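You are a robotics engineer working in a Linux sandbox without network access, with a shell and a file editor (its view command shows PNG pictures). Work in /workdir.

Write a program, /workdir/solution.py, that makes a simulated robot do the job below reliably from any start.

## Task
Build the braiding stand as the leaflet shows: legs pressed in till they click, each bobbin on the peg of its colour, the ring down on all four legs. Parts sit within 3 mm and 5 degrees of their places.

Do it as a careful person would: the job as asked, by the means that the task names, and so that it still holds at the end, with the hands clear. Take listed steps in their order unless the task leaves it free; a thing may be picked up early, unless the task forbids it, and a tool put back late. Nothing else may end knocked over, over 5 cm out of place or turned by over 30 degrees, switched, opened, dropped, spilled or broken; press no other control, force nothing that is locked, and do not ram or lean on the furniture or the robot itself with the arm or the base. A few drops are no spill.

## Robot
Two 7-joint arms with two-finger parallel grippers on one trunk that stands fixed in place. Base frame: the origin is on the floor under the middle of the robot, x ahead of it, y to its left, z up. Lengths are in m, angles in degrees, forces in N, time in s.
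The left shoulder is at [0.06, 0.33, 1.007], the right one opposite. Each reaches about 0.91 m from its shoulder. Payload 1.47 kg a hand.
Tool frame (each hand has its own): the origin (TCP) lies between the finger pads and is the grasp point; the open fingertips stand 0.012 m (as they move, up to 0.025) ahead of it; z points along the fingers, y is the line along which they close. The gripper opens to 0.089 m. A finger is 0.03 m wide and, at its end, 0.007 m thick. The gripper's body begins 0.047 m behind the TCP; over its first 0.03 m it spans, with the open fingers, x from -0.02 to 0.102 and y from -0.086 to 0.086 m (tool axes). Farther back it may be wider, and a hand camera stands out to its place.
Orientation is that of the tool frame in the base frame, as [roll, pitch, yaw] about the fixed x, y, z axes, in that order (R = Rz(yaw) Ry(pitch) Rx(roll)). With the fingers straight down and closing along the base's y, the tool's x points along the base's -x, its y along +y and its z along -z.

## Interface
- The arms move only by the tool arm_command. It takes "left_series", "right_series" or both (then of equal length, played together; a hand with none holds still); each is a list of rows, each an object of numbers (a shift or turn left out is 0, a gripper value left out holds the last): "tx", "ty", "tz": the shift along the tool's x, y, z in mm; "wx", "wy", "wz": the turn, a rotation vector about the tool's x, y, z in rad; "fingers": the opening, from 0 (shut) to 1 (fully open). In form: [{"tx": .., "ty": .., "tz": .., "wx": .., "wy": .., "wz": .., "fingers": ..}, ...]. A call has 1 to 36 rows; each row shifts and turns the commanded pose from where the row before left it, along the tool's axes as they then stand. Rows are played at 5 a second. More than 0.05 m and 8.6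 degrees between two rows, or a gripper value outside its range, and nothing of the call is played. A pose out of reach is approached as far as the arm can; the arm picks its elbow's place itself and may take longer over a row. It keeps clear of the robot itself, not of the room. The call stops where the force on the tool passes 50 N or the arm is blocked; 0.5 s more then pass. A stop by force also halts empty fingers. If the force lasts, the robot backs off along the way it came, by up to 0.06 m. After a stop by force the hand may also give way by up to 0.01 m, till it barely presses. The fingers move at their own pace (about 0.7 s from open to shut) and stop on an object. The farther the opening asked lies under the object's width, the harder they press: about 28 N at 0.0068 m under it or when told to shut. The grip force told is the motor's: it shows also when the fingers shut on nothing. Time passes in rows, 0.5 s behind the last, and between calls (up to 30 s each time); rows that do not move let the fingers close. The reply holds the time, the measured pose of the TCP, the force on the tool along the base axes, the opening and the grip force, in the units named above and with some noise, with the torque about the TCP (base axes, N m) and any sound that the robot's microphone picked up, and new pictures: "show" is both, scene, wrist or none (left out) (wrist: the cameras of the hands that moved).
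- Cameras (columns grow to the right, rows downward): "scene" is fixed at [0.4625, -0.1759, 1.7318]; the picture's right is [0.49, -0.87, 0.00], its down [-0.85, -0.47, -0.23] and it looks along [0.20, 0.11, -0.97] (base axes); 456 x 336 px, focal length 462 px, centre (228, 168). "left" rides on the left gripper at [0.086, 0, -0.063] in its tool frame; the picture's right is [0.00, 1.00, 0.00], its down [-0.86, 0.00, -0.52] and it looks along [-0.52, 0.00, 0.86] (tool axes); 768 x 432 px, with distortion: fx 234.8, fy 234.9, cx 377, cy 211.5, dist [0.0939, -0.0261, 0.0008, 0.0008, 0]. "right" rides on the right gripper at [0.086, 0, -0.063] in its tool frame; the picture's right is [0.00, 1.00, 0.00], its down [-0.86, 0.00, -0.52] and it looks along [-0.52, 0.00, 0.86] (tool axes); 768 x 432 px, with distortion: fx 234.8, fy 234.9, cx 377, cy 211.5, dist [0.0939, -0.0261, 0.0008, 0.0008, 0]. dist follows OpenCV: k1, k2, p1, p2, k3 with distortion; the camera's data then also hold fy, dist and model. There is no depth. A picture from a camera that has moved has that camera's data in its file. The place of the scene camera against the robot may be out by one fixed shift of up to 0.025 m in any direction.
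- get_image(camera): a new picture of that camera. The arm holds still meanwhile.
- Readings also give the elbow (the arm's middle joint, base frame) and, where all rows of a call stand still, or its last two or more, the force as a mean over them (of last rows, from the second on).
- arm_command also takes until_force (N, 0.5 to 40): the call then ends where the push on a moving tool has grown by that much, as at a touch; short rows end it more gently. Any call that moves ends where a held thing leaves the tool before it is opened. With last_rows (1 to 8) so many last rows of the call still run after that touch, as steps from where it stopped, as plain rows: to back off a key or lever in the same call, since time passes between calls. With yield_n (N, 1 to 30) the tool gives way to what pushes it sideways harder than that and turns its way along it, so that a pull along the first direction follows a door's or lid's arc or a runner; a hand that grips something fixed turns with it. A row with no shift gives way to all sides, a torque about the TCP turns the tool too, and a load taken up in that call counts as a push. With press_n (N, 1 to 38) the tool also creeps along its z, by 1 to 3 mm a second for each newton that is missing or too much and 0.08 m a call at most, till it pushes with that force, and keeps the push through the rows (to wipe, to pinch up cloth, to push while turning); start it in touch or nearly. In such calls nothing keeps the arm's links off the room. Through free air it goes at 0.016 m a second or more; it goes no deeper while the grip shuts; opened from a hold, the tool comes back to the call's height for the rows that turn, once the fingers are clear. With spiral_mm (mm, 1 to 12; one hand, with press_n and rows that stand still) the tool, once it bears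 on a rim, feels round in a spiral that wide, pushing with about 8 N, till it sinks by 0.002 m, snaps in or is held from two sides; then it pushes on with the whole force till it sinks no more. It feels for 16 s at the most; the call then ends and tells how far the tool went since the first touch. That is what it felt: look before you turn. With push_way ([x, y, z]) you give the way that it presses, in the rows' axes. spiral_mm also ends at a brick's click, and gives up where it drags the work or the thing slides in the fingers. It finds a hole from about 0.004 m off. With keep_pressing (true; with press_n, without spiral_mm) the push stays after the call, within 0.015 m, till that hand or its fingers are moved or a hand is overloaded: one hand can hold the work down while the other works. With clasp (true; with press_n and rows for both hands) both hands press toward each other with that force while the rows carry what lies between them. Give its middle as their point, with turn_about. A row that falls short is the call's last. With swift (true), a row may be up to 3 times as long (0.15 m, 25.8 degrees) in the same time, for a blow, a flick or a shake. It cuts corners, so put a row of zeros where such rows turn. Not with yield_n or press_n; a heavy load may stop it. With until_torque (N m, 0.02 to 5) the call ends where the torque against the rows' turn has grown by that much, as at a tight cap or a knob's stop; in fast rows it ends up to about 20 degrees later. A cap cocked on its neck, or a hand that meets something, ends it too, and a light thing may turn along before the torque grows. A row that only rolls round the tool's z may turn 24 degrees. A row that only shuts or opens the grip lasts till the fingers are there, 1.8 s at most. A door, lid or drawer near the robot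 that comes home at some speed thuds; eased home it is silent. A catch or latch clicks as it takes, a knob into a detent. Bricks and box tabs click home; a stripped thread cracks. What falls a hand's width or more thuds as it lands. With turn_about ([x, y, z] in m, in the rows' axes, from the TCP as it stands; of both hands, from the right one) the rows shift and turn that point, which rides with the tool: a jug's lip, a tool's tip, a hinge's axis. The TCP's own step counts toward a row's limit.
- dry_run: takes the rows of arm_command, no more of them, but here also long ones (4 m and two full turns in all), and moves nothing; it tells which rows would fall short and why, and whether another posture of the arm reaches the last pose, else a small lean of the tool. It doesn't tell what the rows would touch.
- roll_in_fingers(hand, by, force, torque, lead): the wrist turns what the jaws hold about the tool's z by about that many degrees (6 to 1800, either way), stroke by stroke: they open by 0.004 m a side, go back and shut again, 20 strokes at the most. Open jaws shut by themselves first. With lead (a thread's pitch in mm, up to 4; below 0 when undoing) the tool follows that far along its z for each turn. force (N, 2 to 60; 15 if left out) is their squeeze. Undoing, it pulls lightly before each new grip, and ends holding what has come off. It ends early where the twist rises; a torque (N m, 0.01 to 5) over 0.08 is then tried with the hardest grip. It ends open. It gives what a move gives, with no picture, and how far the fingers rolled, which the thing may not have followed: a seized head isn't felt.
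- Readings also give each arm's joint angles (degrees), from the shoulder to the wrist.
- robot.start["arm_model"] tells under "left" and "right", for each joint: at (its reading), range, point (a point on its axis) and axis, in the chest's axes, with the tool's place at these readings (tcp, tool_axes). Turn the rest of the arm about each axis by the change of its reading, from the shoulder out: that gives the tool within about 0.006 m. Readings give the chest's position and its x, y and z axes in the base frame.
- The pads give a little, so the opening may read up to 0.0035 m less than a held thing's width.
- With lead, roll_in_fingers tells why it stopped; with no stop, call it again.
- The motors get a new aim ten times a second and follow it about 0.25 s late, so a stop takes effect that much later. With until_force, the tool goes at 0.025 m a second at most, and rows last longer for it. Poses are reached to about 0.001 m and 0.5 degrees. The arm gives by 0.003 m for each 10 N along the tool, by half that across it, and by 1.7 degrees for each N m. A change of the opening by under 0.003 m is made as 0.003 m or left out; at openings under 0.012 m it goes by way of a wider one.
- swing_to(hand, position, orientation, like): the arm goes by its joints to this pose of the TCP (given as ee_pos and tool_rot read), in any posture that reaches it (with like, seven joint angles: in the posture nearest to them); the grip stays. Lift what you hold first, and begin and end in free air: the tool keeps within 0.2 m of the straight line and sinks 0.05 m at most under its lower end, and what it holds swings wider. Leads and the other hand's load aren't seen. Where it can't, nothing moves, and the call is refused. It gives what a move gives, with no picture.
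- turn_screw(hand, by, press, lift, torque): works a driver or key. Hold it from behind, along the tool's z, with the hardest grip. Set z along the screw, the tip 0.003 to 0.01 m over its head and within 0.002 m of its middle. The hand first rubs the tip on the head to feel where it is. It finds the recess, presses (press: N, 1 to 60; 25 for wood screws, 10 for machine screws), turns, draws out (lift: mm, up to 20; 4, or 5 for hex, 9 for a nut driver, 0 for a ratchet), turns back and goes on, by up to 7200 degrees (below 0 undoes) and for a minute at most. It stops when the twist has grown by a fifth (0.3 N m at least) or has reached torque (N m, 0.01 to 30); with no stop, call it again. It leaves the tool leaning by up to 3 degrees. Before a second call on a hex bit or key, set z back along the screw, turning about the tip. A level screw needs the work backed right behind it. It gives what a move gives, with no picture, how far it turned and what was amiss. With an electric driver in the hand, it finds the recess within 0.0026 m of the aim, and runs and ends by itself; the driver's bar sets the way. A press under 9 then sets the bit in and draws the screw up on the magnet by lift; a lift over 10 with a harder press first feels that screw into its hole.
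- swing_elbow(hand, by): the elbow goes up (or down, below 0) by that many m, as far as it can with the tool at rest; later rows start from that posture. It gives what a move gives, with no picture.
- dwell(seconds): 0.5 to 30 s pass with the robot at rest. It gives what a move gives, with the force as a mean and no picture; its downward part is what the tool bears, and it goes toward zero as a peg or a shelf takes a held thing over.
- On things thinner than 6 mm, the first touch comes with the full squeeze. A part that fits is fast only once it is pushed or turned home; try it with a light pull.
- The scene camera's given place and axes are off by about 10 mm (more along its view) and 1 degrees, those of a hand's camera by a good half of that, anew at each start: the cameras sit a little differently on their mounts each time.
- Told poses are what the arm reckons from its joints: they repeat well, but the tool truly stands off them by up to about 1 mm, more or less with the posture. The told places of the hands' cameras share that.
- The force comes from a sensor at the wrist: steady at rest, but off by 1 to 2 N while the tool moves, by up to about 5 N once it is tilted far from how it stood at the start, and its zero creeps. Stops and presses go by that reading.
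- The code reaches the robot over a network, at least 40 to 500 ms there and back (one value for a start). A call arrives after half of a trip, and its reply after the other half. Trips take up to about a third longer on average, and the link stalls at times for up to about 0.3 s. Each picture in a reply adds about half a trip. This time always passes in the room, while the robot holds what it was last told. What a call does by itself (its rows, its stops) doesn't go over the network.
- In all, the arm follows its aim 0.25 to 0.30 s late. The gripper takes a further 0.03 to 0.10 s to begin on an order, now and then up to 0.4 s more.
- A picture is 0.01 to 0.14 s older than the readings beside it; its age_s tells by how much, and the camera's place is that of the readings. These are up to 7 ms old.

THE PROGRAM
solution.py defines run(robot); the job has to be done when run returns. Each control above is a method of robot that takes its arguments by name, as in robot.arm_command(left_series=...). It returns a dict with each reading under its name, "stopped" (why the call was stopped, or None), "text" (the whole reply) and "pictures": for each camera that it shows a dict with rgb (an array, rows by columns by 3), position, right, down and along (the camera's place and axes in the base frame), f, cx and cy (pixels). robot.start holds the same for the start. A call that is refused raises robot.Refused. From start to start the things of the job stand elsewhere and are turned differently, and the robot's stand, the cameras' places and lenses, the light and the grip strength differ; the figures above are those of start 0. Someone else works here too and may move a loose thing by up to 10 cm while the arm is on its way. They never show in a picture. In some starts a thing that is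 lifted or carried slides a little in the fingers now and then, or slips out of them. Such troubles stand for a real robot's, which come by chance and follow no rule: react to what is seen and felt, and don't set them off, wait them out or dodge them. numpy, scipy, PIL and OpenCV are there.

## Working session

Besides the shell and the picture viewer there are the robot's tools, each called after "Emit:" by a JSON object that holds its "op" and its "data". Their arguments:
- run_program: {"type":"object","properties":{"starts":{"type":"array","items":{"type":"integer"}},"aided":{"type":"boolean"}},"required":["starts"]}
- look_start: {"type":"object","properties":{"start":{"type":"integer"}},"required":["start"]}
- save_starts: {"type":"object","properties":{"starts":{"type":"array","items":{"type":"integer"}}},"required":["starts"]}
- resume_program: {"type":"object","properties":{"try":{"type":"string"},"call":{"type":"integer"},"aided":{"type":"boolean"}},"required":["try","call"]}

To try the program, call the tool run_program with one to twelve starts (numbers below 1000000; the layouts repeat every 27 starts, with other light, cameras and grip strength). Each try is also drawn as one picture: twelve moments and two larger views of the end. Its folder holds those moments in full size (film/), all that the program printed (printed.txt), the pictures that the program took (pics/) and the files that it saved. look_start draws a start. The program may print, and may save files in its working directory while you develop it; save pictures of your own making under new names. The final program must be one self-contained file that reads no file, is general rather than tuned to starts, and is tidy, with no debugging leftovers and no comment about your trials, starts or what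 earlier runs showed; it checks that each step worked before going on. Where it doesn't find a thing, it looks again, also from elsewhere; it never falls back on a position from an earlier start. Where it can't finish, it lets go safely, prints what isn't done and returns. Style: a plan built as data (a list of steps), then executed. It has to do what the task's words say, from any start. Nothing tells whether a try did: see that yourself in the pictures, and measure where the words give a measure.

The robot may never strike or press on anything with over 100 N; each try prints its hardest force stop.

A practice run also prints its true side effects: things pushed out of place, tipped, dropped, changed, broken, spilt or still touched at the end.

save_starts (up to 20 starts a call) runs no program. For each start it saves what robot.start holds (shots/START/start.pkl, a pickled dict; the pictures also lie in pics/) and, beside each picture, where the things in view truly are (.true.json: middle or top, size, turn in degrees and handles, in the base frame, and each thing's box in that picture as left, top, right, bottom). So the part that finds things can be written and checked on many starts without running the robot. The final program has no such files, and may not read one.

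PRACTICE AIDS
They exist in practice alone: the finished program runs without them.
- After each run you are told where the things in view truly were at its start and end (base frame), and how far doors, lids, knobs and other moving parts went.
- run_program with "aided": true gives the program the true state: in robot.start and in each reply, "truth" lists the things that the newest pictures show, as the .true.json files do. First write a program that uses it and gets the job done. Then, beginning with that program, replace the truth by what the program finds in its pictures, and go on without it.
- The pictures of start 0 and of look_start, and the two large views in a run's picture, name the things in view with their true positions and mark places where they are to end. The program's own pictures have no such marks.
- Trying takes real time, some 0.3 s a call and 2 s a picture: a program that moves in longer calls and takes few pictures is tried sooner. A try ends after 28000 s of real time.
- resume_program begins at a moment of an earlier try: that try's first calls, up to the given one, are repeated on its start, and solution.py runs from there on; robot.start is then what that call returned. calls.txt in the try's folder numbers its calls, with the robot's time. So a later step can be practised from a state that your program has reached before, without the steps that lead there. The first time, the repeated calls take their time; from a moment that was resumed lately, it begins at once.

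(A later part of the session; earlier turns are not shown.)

```bash
cd /workdir; cat src/f_build.py
```

```text
# ----------------------------------------------------------------------------------- the job

@dataclass(eq=False)
class Seat:
    """A place on the base: the part for it, its pose there, and how far it slides in."""
    name: str
    kind: str
    pose: np.ndarray
    depth: float
    colour: str = None


LEG_SEATS = [Seat(f'the leg by the {name} peg', 'leg', pose_of((*at, LEG_SEAT)), 0.0155) for name, at in zip(COLOURS, HOLES)]
BOBBIN_SEATS = [Seat(f'the {name} bobbin', 'bobbin', pose_of((*at, BOBBIN_SEAT)), 0.022, name) for name, at in PEGS.items()]
RING_SEATS = [Seat('the ring', 'ring', pose_of((0, 0, RING_SEAT)), 0.015)]

# Poses of the left hand, mirrored for the right one, as (x, y, z above the table, heading, tilt).
# PARK is in the base frame; the viewpoints are reckoned from the stand's base.
PARK = (0.46, 0.36, 0.28, -15, 35)
USUAL_JOINTS = (0, 0, 0, 110, 0, 40, 0)
WIDE_VIEWS = [(-0.04, 0.24, 0.23, -5, 25), (0, 0.29, 0.21, -65, 55)]
CLOSE_VIEWS = [(-0.03, 0.07, 0.18, -45, 25), (-0.14, 0.08, 0.2, 5, 52)]
SPARE_VIEWS = [(0.06, 0.1, 0.22, -20, 40), (0.02, 0.4, 0.23, 0, 35), (-0.17, 0.25, 0.21, 0, 22), (-0.15, 0, 0.2, -30, 20)]


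class Builder:
    """Carries out the steps of the plan."""

    def __init__(self, robot):
        self.robot, self.arms, self.room = robot, Arms(robot), Room()
        self.planner = Planner(self.room, self.arms.shoulders)
        self.cameras = {hand: Camera(np.eye(4)) for hand in HANDS}
        self.pictures = 0
        self.middle = WORK_AREA.mean(0)
        self.parked = set()
        self.holder, self.grip = None, None
        self.taken_at, self.misses = None, 0  # where the held part was taken, and how often it has not gone in
        self.clicked, self.felt, self.presses = set(), set(), {}  # seats whose parts were heard or felt to go home

    # ---- moving

    def pose_for(self, hand, spec, origin=(0, 0)):
        x, y, z, heading, tilt = spec
        side = 1 if hand == 'left' else -1
        pose = pose_of((origin[0] + x, origin[1] + side * y, self.room.table + z), aimed(side * heading, tilt))
        return self.planner.within_reach(hand, pose)

    def move(self, hand, poses, opening=None, **options):
        """Follows poses and makes sure that what the hand held is still in it."""
        stopped = self.arms.follow(hand, poses, opening, **options)
        self.check_hold()
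        return stopped

    def straight(self, hand, pose, step=0.02, **options):
        return self.move(hand, self.planner.line(hand, self.arms.aims[hand], pose, step), **options)

    def check_hold(self):
        thing, hand = self.room.held, self.holder
        if thing is None:
            return
        thing.pose = self.arms.pose(hand) @ inverse(self.grip.poses[0])
        if self.arms.opening(hand) < self.grip.widths[0] - 0.008:
            self.holder = self.grip = self.room.held = None
            self.room.lose(thing, self.pictures)
            raise Mishap(f'the {thing.name} has slipped out of the fingers')

    def path_to(self, hand, pose, opening=None):
        start, opening = self.arms.aims[hand], max(opening or 0, self.arms.opening(hand))
        if hand == self.holder:
            return self.planner.low_path(hand, start, pose, opening, self.grip.poses[0])
        return self.planner.path(hand, start, pose, opening)

    def unwind(self, hand, pose):
        """Lifts a hand and swings it to a place high above a pose, with the arm in its usual posture."""
        height = self.room.table + PARK[2]
        here, there = (self.planner.within_reach(hand, shifted(tool, max(height - tool[2, 3], 0) * UP))
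                       for tool in (self.arms.aims[hand], pose))
        if here[2, 3] > self.arms.pose(hand)[2, 3] + 0.01:
            self.straight(hand, here, 0.03)
        try:
            stopped = self.arms.swing(hand, there, USUAL_JOINTS)
        except Mishap:
            stopped = self.straight(hand, there, 0.03) or self.arms.swing(hand, there, USUAL_JOINTS)
        self.check_hold()
        if stopped:
            raise Mishap('the arm was stopped in its swing')

    def travel(self, hand, pose, opening=None, onward=()):
        """Goes over everything to a pose, or to a free place above it; False if that or the way on is out of reach."""
        self.parked.discard(hand)
        path = self.path_to(hand, pose, opening)
        if not self.arms.can_follow(hand, [*path, pose, *onward]):
            self.unwind(hand, pose)
            path = self.path_to(hand, pose, opening)
            if not self.arms.can_follow(hand, [*path, pose, *onward]):
                return False
        rise = [step for step in path if length(step[:2, 3] - self.arms.aims[hand][:2, 3]) < 0.002][:-1]
        if opening is not None and rise and self.move(hand, rise):
            raise Mishap('the hand was stopped as it rose')
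        if self.move(hand, path[len(rise):] if opening is not None else path, opening):
            raise Mishap('the hand was stopped on its way')
        if length(self.arms.pose(hand)[:3, 3] - path[-1][:3, 3]) > 0.005:
            self.unwind(hand, pose)
        return True

    def park(self, hand):
        """Takes a hand out of the way and gives its arm the usual posture."""
        if hand not in self.parked:
            self.unwind(hand, self.pose_for(hand, PARK))
            self.parked.add(hand)

    def make_way_for(self, hand):
        self.park(HANDS[hand == 'left'])

    def park_both(self):
        try:
            self.park('right')
        except Mishap:
            self.park('left')
        for hand in HANDS:
            self.park(hand)

    def come_down(self, hand, tool, lift, focus, opening=None):
        """Brings a hand to `lift` short of a pose, looking as it goes. Returns what the last look confirmed."""
        hover = shifted(tool, lift)
        self.make_way_for(hand)
        if not self.travel(hand, hover, opening, [tool]):
            self.planner.banned.append((hand, tool))
            raise Mishap('the arm does not reach there')
        if self.arms.pose(hand)[2, 3] > hover[2, 3] + 0.015:
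            before = self.positions(focus)
            self.look(hand, focus)
            if length(self.positions(focus) - before).max(initial=0) > 0.006:
                raise Mishap('things are not quite as they seemed')
        if length(self.arms.pose(hand)[:3, 3] - hover[:3, 3]) > 0.004 and self.straight(hand, hover, until_force=6):
            self.back_off(hand, tool, 'the hand touched something on its way down')
        return self.look(hand, focus)

    def positions(self, things):
        return np.reshape([thing.pose[:3, 3] for thing in [*things, self.room.held] if thing], (-1, 3))

    def retreat(self, hand):
        tool = self.arms.aims[hand]
        self.move(hand, [self.planner.within_reach(hand, shifted(tool, way * way_in(tool))) for way in (0.006, 0.02, 0.045, 0.07)])

    def back_off(self, hand, tool, trouble):
        """Gives up on a tool pose: draws the hand back, looks again and reports the mishap."""
        self.planner.banned.append((hand, tool))
        if self.holder:
            self.room.shaken, self.misses = True, self.misses + 1
        self.retreat(hand)
        self.look(hand)
        raise Mishap(trouble)

    # ---- looking

    def snap(self, hand):
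        picture = self.robot.get_image(camera=hand)['pictures'][hand]
        view = View(picture, self.cameras[hand], self.arms.pose(hand), self.arms.opening(hand), self.pictures)
        self.pictures += 1
        if hand == self.holder:
            self.room.fit_held(view, self.arms.pose(hand))
            self.grip.poses[0] = inverse(self.room.held.pose) @ self.arms.pose(hand)
        elif self.holder:
            view.carried = [copy(self.room.held)]
        return view

    def look(self, hand, focus=()):
        """Checks the things against a new picture; a mishap if one of `focus` has gone."""
        confirmed = self.room.take_in(self.snap(hand), focus)
        for thing in focus:
            if thing.pose is None:
                raise Mishap(f'the {thing.name} is not where it was')
        return confirmed

    def visit(self, hand, spec):
        """Takes a hand to a viewpoint, and tells whether it can get there."""
        self.make_way_for(hand)
        return self.travel(hand, self.pose_for(hand, spec, self.middle), None if hand == self.holder else self.arms.WIDEST)

    def survey(self):
        """Finds the base, calibrates both cameras on it, and then finds everything else."""
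        room = self.room

        def sight_base(views):
            evidence = [Evidence(view, []) for view in views]
            pose = search(room.base.shape, evidence, room.table, [])
            return pose if pose is not None and agreement(room.base.shape, evidence, pose)[0] > 0.3 else None

        room.base.pose, room.table = None, TABLE_HEIGHT
        self.cameras = {hand: Camera(np.eye(4)) for hand in HANDS}
        self.park_both()
        pose = sight_base([self.snap(hand) for hand in HANDS])
        if pose is not None:
            self.middle = pose[:2, 3]
        views = [self.snap(hand) for hand in HANDS[::-1] for spec in WIDE_VIEWS + CLOSE_VIEWS if self.visit(hand, spec)]
        room.base.pose = sight_base(views)
        if room.base.pose is None or not room.calibrate(views):
            raise Mishap('the views do not agree on the base')
        room.views, self.middle = views, room.base.pose[:2, 3]
        room.leaflet.pose = search_leaflet(views, room.base.pose[:3, 3])
        room.find_missing()

    def hunt(self, needed):
        """Looks for what is missing, from one viewpoint after another; a mishap if it is needed and not found."""
        room = self.room
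        lost = [thing for thing in room.missing() if thing in needed or not (self.holder or thing.given_up)]
        if self.holder:
            stations = [(hand, None) for hand in HANDS if hand != self.holder] + [(self.holder, spec) for spec in WIDE_VIEWS + SPARE_VIEWS]
        else:
            hands = sorted(HANDS, key=lambda hand: hand in self.parked)
            stations = [(hand, spec) for specs in (CLOSE_VIEWS + WIDE_VIEWS, SPARE_VIEWS) for hand in hands for spec in specs]
        for hand, spec in [(None, None)] + stations:
            if hand and (spec is None or self.visit(hand, spec)):
                self.look(hand)
            lost = [thing for thing in lost if thing.pose is None and not room.find(thing)]
            if not lost:
                return
        for thing in lost:
            thing.given_up = True
        if set(lost) & set(needed):
            raise Mishap(f'the {lost[0].name} is not to be found')

    # ---- handling

    def choose(self, things, goal):
        """The best next move for any of some things, and that thing; tool poses that have failed are the last choice."""
        for _ in range(2):
            options = [(self.planner.next_move(thing, goal, self.holder, self.grip), thing) for thing in things]
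            options = [(move, thing) for move, thing in options if move]
            if options:
                return min(options, key=lambda option: (option[1] in self.room.board.riders,
                                                        option[0].cost + (option[0].hand in self.parked)))
            self.planner.banned = []
        return None, None

    def take(self, move, thing):
        """Picks a thing up, after a close look at it."""
        hand, grip = move.hand, inverse(thing.pose) @ move.take
        opening = self.planner.opening_for(thing, move.take, move.width)
        self.come_down(hand, move.take, 0.07 * way_in(move.take), [thing], opening)
        tool = thing.pose @ grip
        room = self.planner.room_for(tool[None], [move.width], opening - move.width, None, [thing])[0]
        if length(tool[:3, 3] - move.take[:3, 3]) > 0.008 or room < 0:
            raise Mishap(f'the {thing.name} lies otherwise than it seemed to')
        self.straight(hand, shifted(tool, 0.06 * way_in(tool)))
        self.straight(hand, tool, until_force=6)
        if length(self.arms.pose(hand)[:3, 3] - tool[:3, 3]) > 0.003:
            self.room.lose(thing, self.pictures)
            self.back_off(hand, move.take, f'the fingers were stopped on the way to the {thing.name}')
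        self.arms.fingers(hand, 0)
        if abs(self.arms.opening(hand) - move.width) > (0.008 if thing.kind == 'ring' else 0.003):
            self.arms.fingers(hand, opening)
            self.room.lose(thing, self.pictures)
            self.back_off(hand, move.take, f'the fingers have missed the {thing.name}')
        self.room.hold(thing)
        self.holder = hand
        self.grip = Grips(grip[None], np.array([self.arms.opening(hand)]), np.zeros(1))
        self.taken_at, self.misses = tool, 0
        self.move(hand, [shifted(self.arms.aims[hand], height * UP) for height in (0.003, 0.008, 0.016, 0.028, HOVER)])
        self.look(hand)

    def height_over(self, tool):
        return self.arms.pose(self.holder)[2, 3] - tool[2, 3]

    def slide_in(self, tool, depth):
        """Lowers the held part into its hole or onto its peg, feeling for it if it bears on the rim."""
        hand = self.holder
        self.straight(hand, shifted(tool, (depth + 0.01) * UP), until_force=5)
        self.arms.sink(hand, depth + 0.07, 8)
        if 0.003 < self.height_over(tool) < depth + 0.006:
            self.arms.bear_down(hand, yield_n=1)
            if self.height_over(tool) > depth - 0.004:
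                self.arms.bear_down(hand, spiral_mm=4)
            self.arms.sink(hand, depth + 0.015, 4)
        self.check_hold()
        if self.height_over(tool) > depth - 0.004:
            self.back_off(hand, tool, f'the {self.room.held.name} has not gone in')

    def put(self, move, seat):
        """Brings the held thing to the end of a move and lets go of it."""
        room, hand, thing = self.room, self.holder, self.room.held
        anchor = room.base if move.final else room.rest if thing.kind == 'ring' else room.board
        place = inverse(anchor.pose) @ move.put @ inverse(self.grip.poses[0])
        focus = [room.base] * move.final
        if self.come_down(hand, move.put, HOVER * UP, focus) != focus:
            self.room.take_in(self.snap(HANDS[hand == 'left']), [])
        if anchor.pose is None:
            raise Mishap(f'the {anchor.name} is not where it was')
        tool = anchor.pose @ place @ self.grip.poses[0]
        change = gap(move.put, tool)
        if length(change[:3]) > 0.008 or length(change[3:]) > 0.08:
            return
        if move.final or (thing.kind == 'leg' and tilt_of(move.pose) < 1):
            clicks = self.arms.clicks
            self.slide_in(tool, seat.depth if seat else LEG_SEATS[0].depth)
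            if move.final and thing.kind == 'leg' and self.arms.clicks == clicks:
                self.arms.push(hand, 28, min(tool[2, 3], self.arms.pose(hand)[2, 3]) - 0.003)
            elif move.final and self.height_over(tool) > 0.002:
                self.arms.sink(hand, seat.depth + 0.025, 16)
            if move.final and self.arms.clicks > clicks:
                self.clicked.add(seat)
        else:
            self.straight(hand, shifted(tool, 0.012 * UP), until_force=5)
            self.straight(hand, shifted(tool, -0.03 * UP), step=0.002, until_force=3)
        height = max(self.height_over(tool), 0)
        if move.final and height < 0.0015:
            self.felt.add(seat)
        self.let_go()
        thing.pose = shifted(anchor.pose @ place, height * UP * move.final)
        if move.final:
            room.ride(thing, thing.pose, seat.pose)
        self.look_back(hand, thing)

    def put_back(self):
        """Sets the held thing down where it was taken from."""
        hand, thing = self.holder, self.room.held
        self.come_down(hand, self.taken_at, HOVER * UP, [])
        self.straight(hand, shifted(self.taken_at, -0.002 * UP), step=0.003, until_force=4)
        self.let_go()
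        self.room.lose(thing, self.pictures)

    def carry_on(self, seat):
        """Takes the held thing toward a seat, or else to a place from where it can be taken anew."""
        fits = seat is not None and self.room.held in self.parts_for(seat) and self.misses < 2
        move, _ = self.choose([self.room.held], self.room.base.pose @ seat.pose if fits else None)
        if move is None or self.misses > 3:
            self.put_back()
        else:
            self.put(move, seat)

    def look_back(self, hand, thing):
        """Looks at a part that has just been handled, and makes sure of the base, which may have slid."""
        focus = [self.room.base] * (thing in self.room.base.riders) + [thing]
        for spec in [None] + CLOSE_VIEWS + WIDE_VIEWS:
            if (spec is None or self.visit(hand, spec)) and focus[0] in self.look(hand, focus) + [thing]:
                return

    def let_go(self):
        hand, thing = self.holder, self.room.held
        opening = self.grip.widths[0] + SLACK[thing.kind]
        self.holder = self.grip = self.room.held = None
        thing.since = self.pictures
        self.arms.fingers(hand, opening)
        self.retreat(hand)

    def press(self, thing, seat):
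        """Presses a part home with the tips of the shut fingers."""
        points = [thing.pose[:3, 3] + thing.shape.hull[0].half[2] * UP]
        if thing.kind == 'ring':
            points = placed(thing.pose, 0.055 * yawed([0, 90, 180, 270])[:, :, 0]) + RING_FACE * UP
            points = points[np.argsort(-points[:, 2])]
        for point in points:
            found = self.planner.press(thing, point, self.parked)
            if found is None:
                self.planner.banned = []
                raise Mishap(f'there is no room to press the {thing.name} home')
            hand, tool = found
            offset = tool[:3, 3] - thing.pose[:3, 3]
            self.come_down(hand, tool, 0.03 * UP, [self.room.base, thing], 0)
            tool = pose_of(thing.pose[:3, 3] + offset, tool[:3, :3])
            self.straight(hand, shifted(tool, 0.01 * UP))
            if not self.straight(hand, shifted(tool, -(self.misfit(thing, seat)[1] + 0.01) * UP), 0.003, until_force=4):
                self.back_off(hand, tool, f'the fingertips have missed the {thing.name}')
            clicks = self.arms.clicks
            if thing.kind == 'leg':
                self.arms.push(hand, 36, self.arms.pose(hand)[2, 3] - seat.depth)
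            else:
                self.arms.sink(hand, seat.depth + 0.025, 16)
            if self.arms.clicks > clicks:
                self.clicked.add(seat)
            self.retreat(hand)
        self.presses[seat] = self.presses.get(seat, 0) + 1
        thing.since = self.pictures
        self.room.ride(thing, shifted(levelled(thing.pose), -self.misfit(thing, seat)[1] * UP), seat.pose)
        self.look_back(hand, thing)

    # ---- judging

    def parts_for(self, seat):
        return {'leg': self.room.legs, 'ring': [self.room.ring]}.get(seat.kind) or [self.room.bobbins[seat.colour]]

    def misfit(self, thing, seat):
        """How far a thing is from a seat: sideways, upward, and in degrees."""
        local = inverse(self.room.base.pose @ seat.pose) @ thing.pose
        twist = abs((yaw_of(local) + 45) % 90 - 45) if seat.kind == 'ring' else 0
        return length(local[:2, 3]), local[2, 3], max(tilt_of(local), twist)

    def occupant(self, seat):
        """The part that has gone into a seat, if not yet all the way."""
        for thing in self.parts_for(seat):
            if thing in self.room.known():
                aside, above, degrees = self.misfit(thing, seat)
                if aside < 0.005 and above < seat.depth - 0.003 and degrees < 8:
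                    return thing
        return None

    def is_home(self, seat):
        thing = self.occupant(seat)
        if thing is None:
            return False
        _, above, degrees = self.misfit(thing, seat)
        presses = self.presses.get(seat, 0)
        down = above < (0.003 if presses or seat in self.felt else 0.002) and degrees < 5
        return seat in self.clicked or (down and (seat.kind != 'leg' or presses >= 2))

    # ---- the steps

    def fill(self, seat):
        """Gets the right part into a seat, all the way."""
        room = self.room
        for _ in range(10):
            parts = self.parts_for(seat)
            self.hunt([room.base] + parts * (not self.holder))
            if self.holder:
                self.carry_on(seat)
            elif self.is_home(seat):
                self.planner.banned = []
                room.ride(self.occupant(seat), self.occupant(seat).pose, seat.pose)
                return
            elif self.occupant(seat):
                if self.presses.get(seat, 0) >= 3:
                    break
                self.press(self.occupant(seat), seat)
            else:
                taken = [self.occupant(other) for other in LEG_SEATS]
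                self.clicked.discard(seat)
                self.felt.discard(seat)
                free = [part for part in parts if part not in taken]
                move, thing = self.choose(free, room.base.pose @ seat.pose)
                if move is None:
                    for part in free:
                        room.lose(part, self.pictures)
                    raise Mishap(f'there is no way to bring the {free[0].name} to its place')
                self.take(move, thing)
        raise Mishap(f'{seat.name} is not home')

    def inspect(self, seats):
        """Measures the seated parts from several sides and sets right what is not home."""
        for _ in range(3):
            for seat in seats:
                self.fill(seat)
            parts, seen = [self.occupant(seat) for seat in seats], []
            for hand in sorted(HANDS, key=lambda hand: hand in self.parked):
                for spec in (CLOSE_VIEWS[1], WIDE_VIEWS[1]):
                    if self.visit(hand, spec):
                        seen += self.look(hand, [self.room.base, *parts])
            for part, seat in zip(parts, seats):
                if part not in seen and seat not in self.clicked:
                    self.room.lose(part, self.pictures - 4)
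            if all(self.is_home(seat) for seat in seats):
                return
        raise Mishap('not every part is home')

    def give_up(self):
        """Sets down what is held and takes the hands away."""
        for _ in range(3):
            try:
                if self.holder:
                    self.carry_on(None)
                if not self.holder:
                    return self.park_both()
            except Mishap as mishap:
                print(f'While clearing up: {mishap}.')
        if self.holder:
            here = self.arms.pose(self.holder)
            self.arms.follow(self.holder, self.planner.line(self.holder, here, shifted(here, -0.3 * UP)), until_force=4)
            self.let_go()


@dataclass
class Step:
    title: str
    action: callable
    arguments: tuple = ()
    tries: int = 10


PLAN = [
    Step('find the parts', Builder.survey, tries=3),
    *(Step(f'press in {seat.name}', Builder.fill, (seat,)) for seat in LEG_SEATS),
    *(Step(f'put {seat.name} on its peg', Builder.fill, (seat,)) for seat in BOBBIN_SEATS),
    Step('check the legs and the bobbins', Builder.inspect, (LEG_SEATS + BOBBIN_SEATS,)),
    *(Step(f'put {seat.name} down on the legs', Builder.fill, (seat,)) for seat in RING_SEATS),
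    Step('check the whole stand', Builder.inspect, (LEG_SEATS + BOBBIN_SEATS + RING_SEATS,)),
    Step('take the hands away', Builder.park_both),
]


def attempt(builder, step):
    """Carries out a step, again after a mishap; True if it has been done."""
    for _ in range(step.tries):
        try:
            step.action(builder, *step.arguments)
            return True
        except Mishap as mishap:
            print(f'{step.title}: {mishap}.')
    return False


def run(robot):
    builder = Builder(robot)
    for number, step in enumerate(PLAN):
        if not attempt(builder, step):
            builder.give_up()
            print('Not done: ' + '; '.join(left.title for left in PLAN[number:]) + '.')
            return
    print('The stand is built.')
```

```bash
cd /workdir; cat src/d_plan.py
```

```text
# --------------------------------------------------------------------------- grips and paths

HANDS = ('left', 'right')
DOWN = np.diag([1.0, -1.0, -1.0])
HOVER, CARRY_STEP = 0.05, 0.012
SLACK = {'leg': 0.008, 'bobbin': 0.007, 'ring': 0.022}
TIP = np.array([-0.015, 0, 0.0245])  # the leading edge of the shut fingers of a leaning hand


def aimed(heading, tilt, roll=0):
    """The tool's axes when it leans by `tilt` toward `heading`, with its camera on top."""
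    angles = np.stack(np.broadcast_arrays(heading, -np.asarray(tilt), roll), -1)
    return Rotation.from_euler('ZYX', angles, degrees=True).as_matrix() @ DOWN


def angles_of(tools):
    """Heading, tilt and roll: the inverse of aimed()."""
    rotation = tools[..., :3, :3] @ DOWN
    return (yaw_of(rotation), np.degrees(np.arcsin(np.clip(rotation[..., 2, 0], -1, 1))),
            np.degrees(np.arctan2(rotation[..., 2, 1], rotation[..., 2, 2])))


def way_in(tools):
    """The most upward direction along which the open fingers can come and go."""
    across = tools[..., :3, 1]
    return unit(UP - across * across[..., 2:])


@dataclass
class Grips:
    """Ways to hold a part: the tool's pose in the part's frame, the width held, and a cost."""
    poses: np.ndarray
    widths: np.ndarray
    costs: np.ndarray

    @classmethod
    def of(cls, rows):
        return cls(*(np.array(column) for column in zip(*rows)))


def side_grips(radius, reach, offsets, depths):
    """Grips across a cylinder whose wall runs `reach` either way from its middle."""
    along = np.linspace(-reach, reach, 41)
    for tilt, offset, depth in itertools.product(range(-90, 90, 10), offsets, depths):
        rotation = aimed(0, tilt)
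        tool = pose_of(offset * UP - depth * rotation[:, 2], rotation)
        x, _, z = placed(inverse(tool), np.outer(along, UP)).T
        touched = along[(np.abs(x) < 0.0151) & (z > -0.0135) & (z < 0.0246)]
        if len(touched) and np.ptp(touched) > 0.016:
            yield tool, 2 * radius, touched.min(), touched.max(), depth


def leg_grips():
    grips = side_grips(LEG_RADIUS, LEG_SHOULDER, np.arange(-3, 4) * 0.01, (0.005, 0.014, 0.021))
    return Grips.of((tool, width, 100 * max(0.035 - high + low, 0) + 60 * (depth - 0.005) + 10 * abs(low + high))
                    for tool, width, low, high, depth in grips)


def bobbin_grips():
    grips = side_grips(BOBBIN_RADIUS, 0.0185, np.arange(-3, 4) * 0.004, (0.005, 0.012, 0.019))
    rows = [(tool, width, 500 * max(0.0145 - min(-low, high), 0) + 60 * (depth - 0.005))
            for tool, width, low, high, depth in grips if min(-low, high) > 0.004]
    by_the_ends = turned([np.pi / 2, 0, 0]) @ DOWN
    rows += [(pose_of(-depth * by_the_ends[:, 2], by_the_ends), 2 * BOBBIN_END, 1 + 100 * depth)
             for depth in (0.012, 0.018, 0.024, 0.03)]
    return Grips.of(rows)


def ring_grips():
    """Grips on the ring's wall, with one finger in the middle hole."""
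    rows = []
    for heading, tilt, side, depth in itertools.product(range(-30, 60, 15), (10, 20, 30), (-1, 1), (0.008, 0.014, 0.021)):
        rotation = aimed(heading, tilt)
        tool = pose_of(side * 0.053 * rotation[:, 1] - depth * rotation[:, 2], rotation)
        rows.append((tool, 0.054, 300 * (depth - 0.008) + abs(heading) / 45 + tilt / 30))
    return Grips.of(rows)


def squared(pose):
    """The same round part, with its axis pointing upward and its y level."""
    axis = pose[:3, 2] * np.sign(pose[2, 2] or 1)
    across = unit(np.cross(UP, axis)) if tilt_of(pose) > 3 else unit(np.cross(axis, [1, 0, 0]))
    return pose_of(pose[:3, 3], np.column_stack([np.cross(across, axis), across, axis]))


def alike(thing, pose):
    """Poses in which a part would look the same as in the given one."""
    if thing.kind == 'ring':
        return pose @ pose_of(rotation=(DOWN if pose[2, 2] < 0 else np.eye(3)) @ yawed(np.arange(0, 360, 90)))
    spins = yawed(np.arange(0, 360, 15))
    return squared(pose) @ pose_of(rotation=np.concatenate([spins, spins @ DOWN]))


@dataclass
class Stop:
    """A pose of a part, with the best tool pose and its cost for each hand and grip."""
    pose: np.ndarray
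    tools: np.ndarray
    costs: np.ndarray
    onward: float = 0.0  # the cost of getting the part from here to its goal


@dataclass
class Move:
    """One carry: which hand takes the part how, and where it puts it down."""
    cost: float
    hand: str
    width: float
    take: np.ndarray
    put: np.ndarray
    pose: np.ndarray
    final: bool


class Planner:
    """Chooses hands, grips, resting places and paths that are in reach and clear of things."""

    FULL_STRETCH = 0.638
    REGRIP_COST = 7

    def __init__(self, room, shoulders):
        self.room, self.shoulders = room, shoulders
        self.grips = {'leg': leg_grips(), 'bobbin': bobbin_grips(), 'ring': ring_grips()}
        self.banned = []

    def stretch(self, hand, tools):
        """The distance that upper arm and forearm have to span."""
        wrist = tools[..., :3, 3] - 0.2467 * tools[..., :3, 2] - self.shoulders[hand]
        along = (wrist * tools[..., :3, 2]).sum(-1)
        return np.hypot(along, np.sqrt(np.maximum(length(wrist) ** 2 - along ** 2, 0)) - 0.076)

    def within_reach(self, hand, tool):
        while self.stretch(hand, tool) > self.FULL_STRETCH:
            tool = shifted(tool, 0.002 * unit((self.shoulders[hand] - tool[:3, 3]) * [1, 1, 0.2]))
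        return tool

    def strain(self, hand, tools):
        """How awkward tool poses are for an arm; inf where it cannot work in them."""
        heading, tilt, roll = angles_of(tools)
        x, y = np.moveaxis(tools[..., :2, 3] - self.shoulders[hand][:2], -1, 0)
        swing = (heading - np.degrees(np.arctan2(y, x)) + 180) % 360 - 180
        stretch = np.maximum(self.stretch(hand, tools), self.stretch(hand, shifted(tools, HOVER * UP)))
        cost = ((tilt - 32) / 35) ** 2 + (roll / 20) ** 2 + (swing / 70) ** 2 + 2 * np.maximum((stretch - 0.6) / 0.04, 0) ** 2
        possible = (stretch < self.FULL_STRETCH) & (np.abs(swing) < 125) & (np.abs(heading) < 150)
        possible &= (np.abs(roll) < 46) & (tilt > -45) & (tools[..., 2, 2] < -0.45)
        for other, tool in self.banned:
            if other == hand:
                possible &= np.abs(tools - tool).max((-1, -2)) > 0.2
        return np.where(possible, cost, np.inf)

    def room_for(self, tools, widths, slack, part, without):
        """The clearance of a hand that comes down open around a part and shuts on it."""
        sizes, index = np.unique(widths, return_inverse=True)
        opened, shut = (np.array([hand_balls(width + extra) for width in sizes]) for extra in (slack, 0))
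        room = self.room.clearance(placed(tools, shut[index, :, :3]), shut[index, :, 3], without)
        for height in (0, 0.012, 0.03, 0.05, 0.075):
            left = np.nonzero(room > 0.001)[0]
            centres = placed(shifted(tools[left], height * way_in(tools[left])), opened[index[left], :, :3])
            radii = opened[index[left], :, 3]
            room[left] = np.minimum(room[left], self.room.clearance(centres, radii, without))
            if part is not None:
                room[left] = np.minimum(room[left], 4 * (part.distance(centres) - radii).min(-1))
        return room

    def costs_of(self, tools, widths, slack, part, without):
        """The cost of tool poses for each hand."""
        costs = np.array([self.strain(hand, tools) for hand in HANDS])
        usable = np.isfinite(costs).any(0)
        if usable.any():
            room = self.room_for(tools[usable], np.broadcast_to(widths, usable.shape)[usable], slack, part, without)
            costs[:, usable] += np.where(room > 0.001, 5 * np.maximum(1 - room / 0.011, 0) ** 2, np.inf)
        return costs

    def stop(self, thing, pose, grips):
        tools = alike(thing, pose) @ grips.poses[:, None]
        costs = self.costs_of(tools, grips.widths[:, None], SLACK[thing.kind], thing.at(pose), [thing])
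        return Stop(pose, tools[np.arange(len(tools)), costs.argmin(-1)], costs.min(-1) + grips.costs / 2)

    def resting_places(self, thing):
        """Free poses for a part on and beside the leg board: first standing ones, then lying ones."""
        room = self.room
        if thing.kind == 'ring':
            return [[shifted(room.rest.pose, (REST_TOP + RING_FACE) * UP)] if room.rest.pose is not None else []]
        if room.board.pose is None:
            return []
        radius, _, half = thing.shape.hull[0].half
        spots = [(x, y, z) for x in (-0.058, 0, 0.058) for y, z in ((-0.04, BOARD_TOP), (RAIL_OFFSET, RAIL_TOP), (0.125, 0))]
        spots += [(-0.1, -0.006, BOARD_TOP), (0.1, -0.006, BOARD_TOP)]
        if thing.kind == 'leg':
            standing = [pose_of((x, RAIL_OFFSET, LEG_STORED)) for x in SLOTS]
        else:
            standing = [pose_of((x, y, z + half)) for x, y, z in spots]
        lying = [pose_of((x, y, z + radius), yawed(yaw) @ turned([0, np.pi / 2, 0]))
                 for x, y, z in [(-0.07, 0.135, 0), (0, 0.135, 0), (-0.058, -0.02, BOARD_TOP), (0, -0.008, BOARD_TOP)]
                 for yaw in range(0, 180, 30)]

        def free(pose):
            points = placed(pose, thing.shape.points)
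            points = points[points[:, 2] > pose[2, 3] - 0.4 * lowest_point(thing.shape, pose)]
            return room.clearance(points, 0, [thing]) > 0.005 and (
                thing is room.held or length(pose[:3, 3] - thing.pose[:3, 3]) > 0.01)

        return [[pose for pose in room.board.pose @ np.array(layer) if free(pose)] for layer in (standing, lying)]

    def next_move(self, thing, goal, holder=None, grip=None):
        """The first carry on the cheapest way to a goal, or None. A held part keeps its grip."""
        grips = self.grips[thing.kind]
        if grip is None:
            start = self.stop(thing, thing.pose, grips)
        else:
            start = Stop(thing.pose, np.array([[thing.pose @ grip.poses[0]]] * 2),
                         np.where([[hand == holder] for hand in HANDS], 0, np.inf))

        def move_to(stop):
            end = stop if grip is None else self.stop(thing, stop.pose, grip)
            costs = start.costs + end.costs
            best = np.unravel_index(costs.argmin(), costs.shape)
            return Move(costs[best] + stop.onward, HANDS[best[0]], (grip or grips).widths[best[1]],
                        start.tools[best], end.tools[best], stop.pose, stop.pose is goal)

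        if not np.isfinite(start.costs).any():
            return None
        stops = [self.stop(thing, goal, grips)] if goal is not None else []
        moves = [move_to(stop) for stop in stops]
        for rank, layer in enumerate(self.resting_places(thing)):
            if any(move.cost < (rank + 1.5) * self.REGRIP_COST for move in moves):
                break
            added = [replace(self.stop(thing, pose, grips), onward=np.inf if stops else 0) for pose in layer]
            for stop in added * 2 * (goal is not None):
                stop.onward = self.REGRIP_COST + min((stop.costs + other.costs).min() + other.onward
                                                     for other in stops + added if other is not stop)
            stops += added * (goal is not None)
            moves += [move_to(stop) for stop in added]
        return min((move for move in moves if np.isfinite(move.cost)), key=lambda move: move.cost, default=None)

    def opening_for(self, thing, tool, width):
        """The widest useful opening that costs no clearance."""
        least = SLACK[thing.kind]
        slacks = [least + extra for extra in (0.01, 0.006, 0.003, 0)]
        rooms = [self.room_for(tool[None], [width], slack, None, [thing])[0] for slack in slacks]
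        return width + next(slack for slack, room in zip(slacks, rooms) if room >= min(rooms[-1] - 0.0005, 0.007))

    def press(self, thing, point, parked):
        """The hand and the tool pose that put the shut fingers' edge on a point, or None."""
        rotations = aimed(*np.reshape(np.meshgrid(np.arange(-120, 121, 15), np.arange(10, 56, 5)), (2, -1)))
        tools = pose_of(point - rotations @ TIP - 0.0015 * unit(rotations[:, :, 2] * [1, 1, 0]), rotations)
        costs = self.costs_of(tools, 0.0, 0, None, [thing]) + angles_of(tools)[1] / 12
        costs += [[hand in parked] for hand in HANDS]
        hand, best = np.unravel_index(costs.argmin(), costs.shape)
        return (HANDS[hand], tools[best]) if np.isfinite(costs[hand, best]) else None

    def line(self, hand, start, end, step=0.03):
        """Poses from one to another, close enough together to be the rows of a move."""
        first, last = np.array(angles_of(start)), np.array(angles_of(end))
        count = int(max(length(end[:3, 3] - start[:3, 3]) / step, np.abs(last - first).sum() / 7.5)) + 1
        fractions = np.arange(1, count + 1)[:, None] / count
        poses = pose_of(start[:3, 3] + fractions * (end - start)[:3, 3], aimed(*(first + fractions * (last - first)).T))
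        return [self.within_reach(hand, pose) for pose in poses]

    def low_path(self, hand, start, end, opening, grip):
        """Poses that carry the held part slowly and low, over or around things, to the end or above it."""
        points = placed(inverse(grip), self.room.held.shape.points)
        part = np.c_[points, np.full(len(points), 0.003)]
        balls = np.vstack([hand_balls(opening), part, part - np.r_[0.02 * start[2, :3], 0]])
        direct = np.array([start, *self.line(hand, start, end, CARRY_STEP)])
        direct[:, 2, 3] = min(start[2, 3], end[2, 3])
        aside = np.cross(UP, (end - start)[:3, 3])
        fractions, lifts = np.linspace(0, 1, len(direct)), np.arange(0, 0.2, 0.01)
        needed = np.minimum(0.008 + 0.2 * length(aside) * np.minimum(fractions, 1 - fractions), 0.014)
        apart = length(aside) * np.abs(fractions[:, None] - fractions)
        options = []
        for bow in (0, -0.15, 0.15, -0.3, 0.3):
            poses = shifted(direct, bow * np.outer(np.sin(np.pi * fractions), aside))
            room = np.array([self.room.clearance(placed(poses, balls[:, :3]) + lift * UP, balls[:, 3]) for lift in lifts])
            rises = ((room < needed) * (lifts[:, None] + 0.01)).max(0)
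            rises[-1] = max(rises[-1], end[2, 3] - direct[0, 2, 3])
            rises = (rises - 2 * np.maximum(apart - 0.015, 0)).max(1)
            poses = shifted(poses, np.outer(rises, UP))
            near_edge = np.maximum(self.room.front - poses[:, 0, 3], 0)
            awkward = np.minimum(self.strain(hand, poses), 100)
            options.append(((rises + near_edge + 0.002 * awkward).mean() + 0.1 * abs(bow) * length(aside), poses))
        poses = min(options, key=lambda option: option[0])[1]
        return [pose for pair in zip([start, *poses], poses) for pose in self.line(hand, *pair, 1.5 * CARRY_STEP)]

    def path(self, hand, start, end, opening):
        """Poses that let an empty hand rise, cross over everything, and stop at or above the end."""
        balls = hand_balls(opening)
        lowest, options = max(start[2, 3], end[2, 3]), []
        near = length(end[:3, 3] - start[:3, 3]) < 0.03
        for height in [0] * int(near) + list(lowest + np.arange(0, 0.2, 0.015)):
            corners = [shifted(pose, max(height - pose[2, 3], 0) * UP) for pose in (start, end)]
            fine = np.array([self.within_reach(hand, corners[0]), *self.line(hand, *corners, step=0.012)])
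            room = self.room.clearance(placed(fine, balls[:, :3]), balls[:, 3]).min()
            options.append((room, corners))
            if room > (0.016 if height else 0.004):
                break
        _, (first, last) = max(options, key=lambda option: option[0])
        rise = self.line(hand, start, first) if first[2, 3] > start[2, 3] + 0.002 else []
        return rise + rise[-1:] + self.line(hand, rise[-1] if rise else start, last)
```

```bash
cd /workdir; cat src/c_room.py src/e_arms.py
```

```text
# ---------------------------------------------------------------------------------- the room

def share(support):
    """The share of the visible outline that lies on edges; little where hardly any is visible."""
    on_edge, visible = np.sum(support, 0)
    return on_edge / (visible + 5)


class Room:
    """Where the things on the table are, kept up to date from the pictures."""

    NEEDED_SHARE = {'base': 0.6, 'board': 0.3, 'ring': 0.6, 'leg': 0.6, 'bobbin': 0.5}

    def __init__(self):
        self.table = TABLE_HEIGHT
        self.front = WORK_AREA[0, 0]  # what is carried nearer to the robot than this could fall off the table
        self.base, self.board = Thing('base', 'base', base_shape()), Thing('leg board', 'board', board_shape())
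        self.ring, self.rest = Thing('ring', 'ring', ring_shape()), Thing('ring rest', 'rest', rest_shape())
        self.leaflet = Thing('leaflet', 'leaflet', leaflet_shape())
        self.legs = [Thing('leg', 'leg', leg_shape()) for _ in SLOTS]
        self.bobbins = {name: Thing(f'{name} bobbin', 'bobbin', bobbin_shape(paint)) for name, paint in COLOURS.items()}
        self.board.riders = {leg: pose_of((x, RAIL_OFFSET, LEG_STORED)) for leg, x in zip(self.legs, SLOTS)}
        self.loose = [self.base, self.ring, self.board, *self.legs, *self.bobbins.values()]
        self.held = None
        self.slid, self.shaken = 0.0, False  # how far the held thing has slid, and whether it may well have turned
        self.views = []

    def known(self, *without):
        """The things whose places are known, other than the one in the hand."""
        return [thing for thing in [*self.loose, self.rest, self.leaflet]
                if thing.pose is not None and thing is not self.held and thing not in without]

    def views_of(self, thing, most=8):
        return [view for view in self.views if view.number >= thing.since][-most:]

    def floor_under(self, point):
        """The height of the flat thing, or else the table, that lies under a point."""
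        flats = [thing for thing in (self.base, self.board, self.rest) if thing.pose is not None]
        return max([self.table] + [point[2] - thing.entry(point, -UP[None])[0][0] for thing in flats])

    def prior(self, thing, pose, shift, degrees):
        """What a pose is drawn toward in a fit, and how far it may differ: things tend to rest level."""
        spread = np.repeat([shift, np.radians(degrees)], 3)
        if thing.shape.flat:
            pose, spread[2:5] = on_level(pose, self.table), (0.001, 0.004, 0.004)
        elif slant_of(pose) < (10 if thing.kind == 'bobbin' else 4):
            pose, spread[3:5] = levelled(pose), 0.02 if thing.kind == 'ring' else 0.004
            height = pose[2, 3] - lowest_point(thing.shape, pose) - self.floor_under(pose[:3, 3])
            if thing in self.board.riders:
                height = pose[2, 3] - self.table - LEG_STORED
            if thing is self.ring:
                height = pose[2, 3] - self.table - REST_TOP - RING_FACE
            if thing in self.base.riders:
                spread[:2] = 0.0005
            elif abs(height) < 0.007:
                pose, spread[2] = shifted(pose, -height * UP), 0.0003
        return pose, spread

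    def put(self, thing, pose):
        """Sets a thing's pose; what stands on it goes along."""
        thing.pose = pose
        for rider, local in thing.riders.items():
            rider.pose = None if pose is None else pose @ local

    def unload(self, thing):
        for carrier in (self.base, self.board):
            carrier.riders.pop(thing, None)

    def hold(self, thing):
        self.unload(thing)
        self.held, self.slid, self.shaken = thing, 0.0, slant_of(thing.pose) > 2

    def lose(self, thing, since):
        self.unload(thing)
        self.put(thing, None)
        for lost in (thing, *thing.riders):
            lost.since = since

    def calibrate(self, views):
        """Fits the cameras' mounts and the base together; True if every view bears the fit out."""
        cameras = list({id(view.camera): view.camera for view in views}.values())
        support = refine(self.base, views, [], (14, 10, 6, 4, 3, 2, 2), self.base.pose,
                         [0.03, 0.03, 0.01, 0.002, 0.002, 0.1], cameras=cameras)
        self.table, self.front = self.base.pose[2, 3], self.base.pose[0, 3] - 0.1
        return all(share([entry]) > 0.6 for entry in support)

    def settle(self, thing, pose, views):
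        """Fits a thing to the views, starting at and about a pose; True if the pictures bear it out."""
        if thing is self.base:
            self.put(thing, pose)  # its riders hide some of it
        others, fits = self.known(thing), []
        loose = self.prior(thing, pose, 0.01, 15)[1] if thing.shape.flat else np.repeat([0.01, 0.26], 3)
        starts = [pose] + [levelled(pose)] * bool(2 < slant_of(pose) < 25)
        if thing.kind == 'leg':
            starts += [shifted(pose, slide * pose[:3, 2]) for slide in (-0.007, 0.007)]
        for start in starts:
            trial = thing.at(start)
            refine(trial, views, others, (8, 5, 3), start, loose)
            expected, spread = self.prior(thing, trial.pose, 0.004, 5)
            support = refine(trial, views, others, (3, 2), expected, spread)
            fits.append((share(support) + 0.02 * (slant_of(expected) < 0.1), trial.pose))
        quality, pose = max(fits, key=lambda fit: fit[0])
        gain, _ = agreement(thing.shape, [Evidence(view, others) for view in views], pose)
        found = quality >= self.NEEDED_SHARE[thing.kind] and gain >= 0.1
        self.put(thing, pose if found else None)
        return found

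    def find(self, thing):
        """Searches the pictures for a thing whose place is not known."""
        views = self.views_of(thing)
        if len(views) < (1 if thing.shape.flat else 2):
            return False
        shape, rejected = thing.laden_shape(), []
        evidence = [Evidence(view, self.known(thing)) for view in views]
        for _ in range(5):
            pose = search(shape, evidence, self.table, rejected)
            if pose is None:
                break
            if self.settle(thing, pose, views):
                self.confirm(thing, views)
                return True
            rejected.append(pose)
        return False

    def confirm(self, thing, views):
        """Draws the consequences of a find for what stands on the thing or lies under it."""
        if thing is self.board:
            for leg in list(thing.riders):
                if not self.settle(leg, leg.pose, views):
                    self.lose(leg, thing.since)
            if len(thing.riders) > 1:
                slots = np.array([local[:3, 3] for local in thing.riders.values()])
                legs = np.array([leg.pose[:3, 3] for leg in thing.riders])
                row = (slots[:, 0] - slots[:, 0].mean()) @ legs
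                rotation = yawed(np.degrees(np.arctan2(row[1], row[0])))
                thing.pose = on_level(pose_of(legs.mean(0) - rotation @ slots.mean(0), rotation), self.table)
        if thing is self.ring and self.rest.pose is None:
            if abs(thing.pose[2, 3] - RING_FACE - REST_TOP - self.table) < 0.005:
                self.rest.pose = on_level(thing.pose, self.table)

    def missing(self):
        return [thing for thing in self.loose if thing.pose is None and thing is not self.held]

    def find_missing(self):
        for thing in self.loose:
            if thing in self.missing():
                self.find(thing)

    def check(self, thing, view, update):
        """Whether a view shows a thing where it was; None if it shows too little of it.

        With `update`, the thing's pose is also fitted anew. A base that has slid is always followed.
        """
        others = self.known(thing)
        gain, visible = agreement(thing.shape, [Evidence(view, others)], thing.pose)
        if visible < 0.05:
            return None
        trial = copy(thing)
        support = refine(trial, [view], others, (6, 4, 3, 2), *self.prior(thing, thing.pose, 0.002, 2))
        quality, needed = share(support), self.NEEDED_SHARE[thing.kind]
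        if support[0, 1] < 30:
            return False if gain < -0.4 else None
        if quality < needed:
            gone = quality < (needed if gain < -0.25 else 0.6 * needed if gain < 0.15 else 0.3 * needed)
            return False if gone or (thing is self.base and support[0, 1] > 60 and quality < 0.5) else None
        moved = length(trial.pose[:2, 3] - thing.pose[:2, 3]) > 0.003
        if not update and not (moved and thing is self.base):
            return True
        if moved:
            for passenger in (thing, *thing.riders):
                passenger.since = view.number
            self.unload(thing)
        if thing in self.base.riders:
            self.ride(thing, trial.pose, self.base.riders[thing])
            return True
        views = self.views_of(thing, 5)
        if len(views) > 2 and slant_of(trial.pose) > 2 and self.settle(thing, trial.pose, views):
            return True
        if not thing.shape.flat:
            refine(trial, views, others, (3, 2), *self.prior(thing, trial.pose, 0.002, 2))
        self.put(thing, trial.pose)
        return True

    def ride(self, thing, pose, seat):
        """Notes that a thing is in a seat of the base, with the height and tilt of a pose."""
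        local = inverse(self.base.pose) @ pose
        local[:2, 3] = seat[:2, 3]
        self.base.riders[thing] = local
        thing.pose = self.base.pose @ local

    def take_in(self, view, focus):
        """Checks every thing against a new view. Returns those of `focus` that it has confirmed."""
        self.views = self.views[-11:] + [view]
        confirmed = []
        for thing in self.loose:
            if thing in self.known() and (thing not in self.base.riders or (thing in focus and self.base in confirmed)):
                there = self.check(thing, view, thing in focus)
                if there is False:
                    self.lose(thing, view.number)
                elif there and thing in focus:
                    confirmed.append(thing)
        return confirmed

    def fit_held(self, view, tool):
        """Fits the held thing. It can slide down and turn along the pads, and mostly does neither."""
        thing, soft, up = self.held, view.softened(), way_in(tool)
        axes = np.column_stack([np.cross(tool[:3, 1], up), tool[:3, 1], up])
        grid = 0.0008 * np.array(list(itertools.product(range(-3, 4), range(-3, 4), [0]))) @ axes.T
        end_on = abs(unit(thing.pose[:3, 3] - view.eye) @ thing.pose[:3, 2]) > 0.9
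        swivel_doubt = 0.03 if self.shaken else 0.2 if thing.kind == 'bobbin' and end_on else 0.08

        def rated(pose, swivel, shifts=grid):
            merits = crispness(thing.at(pose), view, soft, shifts) - (length(shifts) / 0.015) ** 2
            doubt = min(0.045, 8 * abs((pose - thing.pose)[:3, 3] @ up)) + swivel_doubt * bool(swivel)
            return merits.max() - doubt, shifted(pose, shifts[merits.argmax()]), swivel

        def polished(pose, swivel):
            trial, sag = thing.at(pose), 0.1 if thing.kind == 'ring' else 0.003
            spread = [0.002, 0.001, 0.002, sag, 0.03 if swivel or thing.kind == 'ring' else 0.002, sag]
            refine(trial, [view], [], (9, 5, 3) if thing.kind == 'ring' else (3, 2), pose, spread, axes)
            return rated(trial.pose, swivel, np.zeros((1, 3)))[0] + 0.01, trial.pose, swivel

        drops = np.arange(-self.slid - 0.004, 0.065 if thing.kind == 'leg' else 0.025, 0.002)
        changes = [(0, 0)] + [(drop, 0) for drop in drops]
        changes += itertools.product((-0.003, 0, 0.003, 0.008), (-0.5, -0.4, -0.3, -0.2, -0.1, 0.1, 0.2, 0.3, 0.4, 0.5))
        fits = [rated(nudged(tool, np.r_[-drop * up, swivel * tool[:3, 1]]) @ inverse(tool) @ thing.pose, swivel)
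                for drop, swivel in changes]
        fits += [polished(pose, swivel) for _, pose, swivel in fits[:1] + sorted(fits, key=lambda fit: fit[0])[-3:]]
        quality, pose, _ = max(fits, key=lambda fit: fit[0])
        if quality > 0.4:
            self.slid += (thing.pose - pose)[:3, 3] @ up
            thing.pose = shifted(pose, min(self.slid, 0) * up)
            self.slid, self.shaken = max(self.slid, 0), False
        view.carried = [copy(thing)]
        return quality

    def clearance(self, centres, radii, without=()):
        """The least room between any of some balls and the table or a known thing."""
        room = centres[..., 2] - self.table
        for thing in self.known(*without):
            near = length(centres - thing.pose[:3, 3]) - radii < thing.shape.radius + 0.03
            if near.any():
                room[near] = np.minimum(room[near], thing.distance(centres[near]))
        return (room - radii).min(-1)


# ---------------------------------------------------------------------------------- the arms

class Mishap(Exception):
    """Something went otherwise than planned; the step can be tried again."""


class Arms:
    """The robot's controls, in terms of poses."""

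    WIDEST = 0.0887
    MOST_ROWS = 36

    def __init__(self, robot):
        self.robot, self.readings = robot, robot.start
        self.clicks = 0
        self.aims = {hand: self.pose(hand) for hand in HANDS}  # the commanded poses, from which rows go on
        chest = pose_of(robot.start['chest position'], np.transpose(robot.start['chest axes']))
        self.shoulders = {hand: placed(chest, np.array(robot.start['arm_model'][hand]['point']))[0] for hand in HANDS}

    def pose(self, hand):
        rotation = Rotation.from_euler('xyz', self.readings[hand + '_tool_rot'], degrees=True)
        return pose_of(self.readings[hand + '_ee_pos'], rotation.as_matrix())

    def opening(self, hand):
        return self.readings[hand + '_opening']

    def force(self, hand):
        return np.array(self.readings[hand + '_wrist_force'])

    def act(self, control, **arguments):
        """Calls a control that moves; returns why it was stopped, if it was."""
        try:
            self.readings = control(**arguments)
        except self.robot.Refused as refusal:
            raise Mishap(f'the robot refused: {refusal}') from None
        self.clicks += any('snap' in line or 'click' in line
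                           for line in self.readings['text'].splitlines() if line.startswith('heard'))
        return self.readings['stopped']

    def note_aim(self, hand, aim):
        """Keeps track of the commanded pose, which the tool is close to unless it bears on something."""
        off = gap(aim, self.pose(hand))
        close = length(off[:3]) < 0.002 and length(off[3:]) < 0.015
        self.aims[hand] = nudged(aim, 0.35 * off) if close and not self.readings['stopped'] else self.pose(hand)

    def rows(self, hand, poses):
        rows = []
        for before, after in zip([self.aims[hand], *poses], poses):
            step = gap(np.eye(4), inverse(before) @ after) * np.repeat([1000, 1], 3)
            rows.append(dict(zip(('tx', 'ty', 'tz', 'wx', 'wy', 'wz'), step.tolist())))
        return rows

    def follow(self, hand, poses, opening=None, **options):
        """Moves through poses and comes to rest; returns why it was stopped, if it was."""
        poses = [*poses, *poses[-1:]]
        for first in range(0, len(poses), self.MOST_ROWS):
            part = poses[first:first + self.MOST_ROWS]
            rows = self.rows(hand, part)
            if opening is not None:
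                rows[0]['fingers'] = min(opening / self.WIDEST, 1.0)
            stopped = self.act(self.robot.arm_command, **{hand + '_series': rows}, **options)
            self.note_aim(hand, part[-1])
            if stopped:
                return stopped
        return None

    def can_follow(self, hand, poses):
        few = [poses[int(k)] for k in np.linspace(0, len(poses) - 1, min(len(poses), self.MOST_ROWS)).round()]
        try:
            return 'fall short' not in self.robot.dry_run(**{hand + '_series': self.rows(hand, few)})['text']
        except self.robot.Refused:
            return False

    def fingers(self, hand, opening):
        if self.act(self.robot.arm_command, **{hand + '_series': [{'fingers': min(opening / self.WIDEST, 1.0)}]}):
            self.aims[hand] = self.pose(hand)

    def swing(self, hand, pose, like):
        orientation = Rotation.from_matrix(pose[:3, :3]).as_euler('xyz', degrees=True)
        stopped = self.act(self.robot.swing_to, hand=hand, position=pose[:3, 3].tolist(),
                           orientation=orientation.tolist(), like=list(like))
        self.note_aim(hand, pose)
        return stopped

    def push(self, hand, force, lowest):
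        """Pushes straight down from a touch till there is a click, that force or the lowest height.

        The arm yields aslant under the load, so the aim leans against that to keep the tool in place.
        """
        start, rest, clicks = self.pose(hand), self.force(hand), self.clicks
        step = np.r_[0.004 * (0.2 * unit((self.shoulders[hand] - start[:3, 3]) * [1, 1, 0]) - UP), 0, 0, 0]
        for count in range(1, 12):
            if self.follow(hand, [nudged(start, count * step)]):
                return
            self.aims[hand] = nudged(start, count * step)
            load, miss = self.force(hand) - rest, gap(self.pose(hand), start)
            if self.clicks > clicks or load[2] > force or self.pose(hand)[2, 3] < lowest:
                break
            step += (miss + np.r_[0.0004 * load, 0, 0, 0]) * [1, 1, 0, 1, 1, 1] / (count + 0.5)
        here = self.pose(hand)
        self.follow(hand, [nudged(here, gap(here, self.aims[hand]) / 2), here])

    def sink(self, hand, way, force):
        """Goes down by up to `way`, giving way to the sides, till the tool bears with a force."""
        return self.follow(hand, [shifted(self.aims[hand], -depth * UP) for depth in np.arange(0.003, way, 0.003)],
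                           until_force=force, yield_n=1.5)

    def bear_down(self, hand, **options):
        """Presses steadily downward for a while; `sink` has to follow, to end the pressure."""
        self.act(self.robot.arm_command, **{hand + '_series': [{}] * 10}, press_n=9,
                 push_way=(-self.pose(hand)[2, :3]).tolist(), **options)
        self.aims[hand] = self.pose(hand)
```

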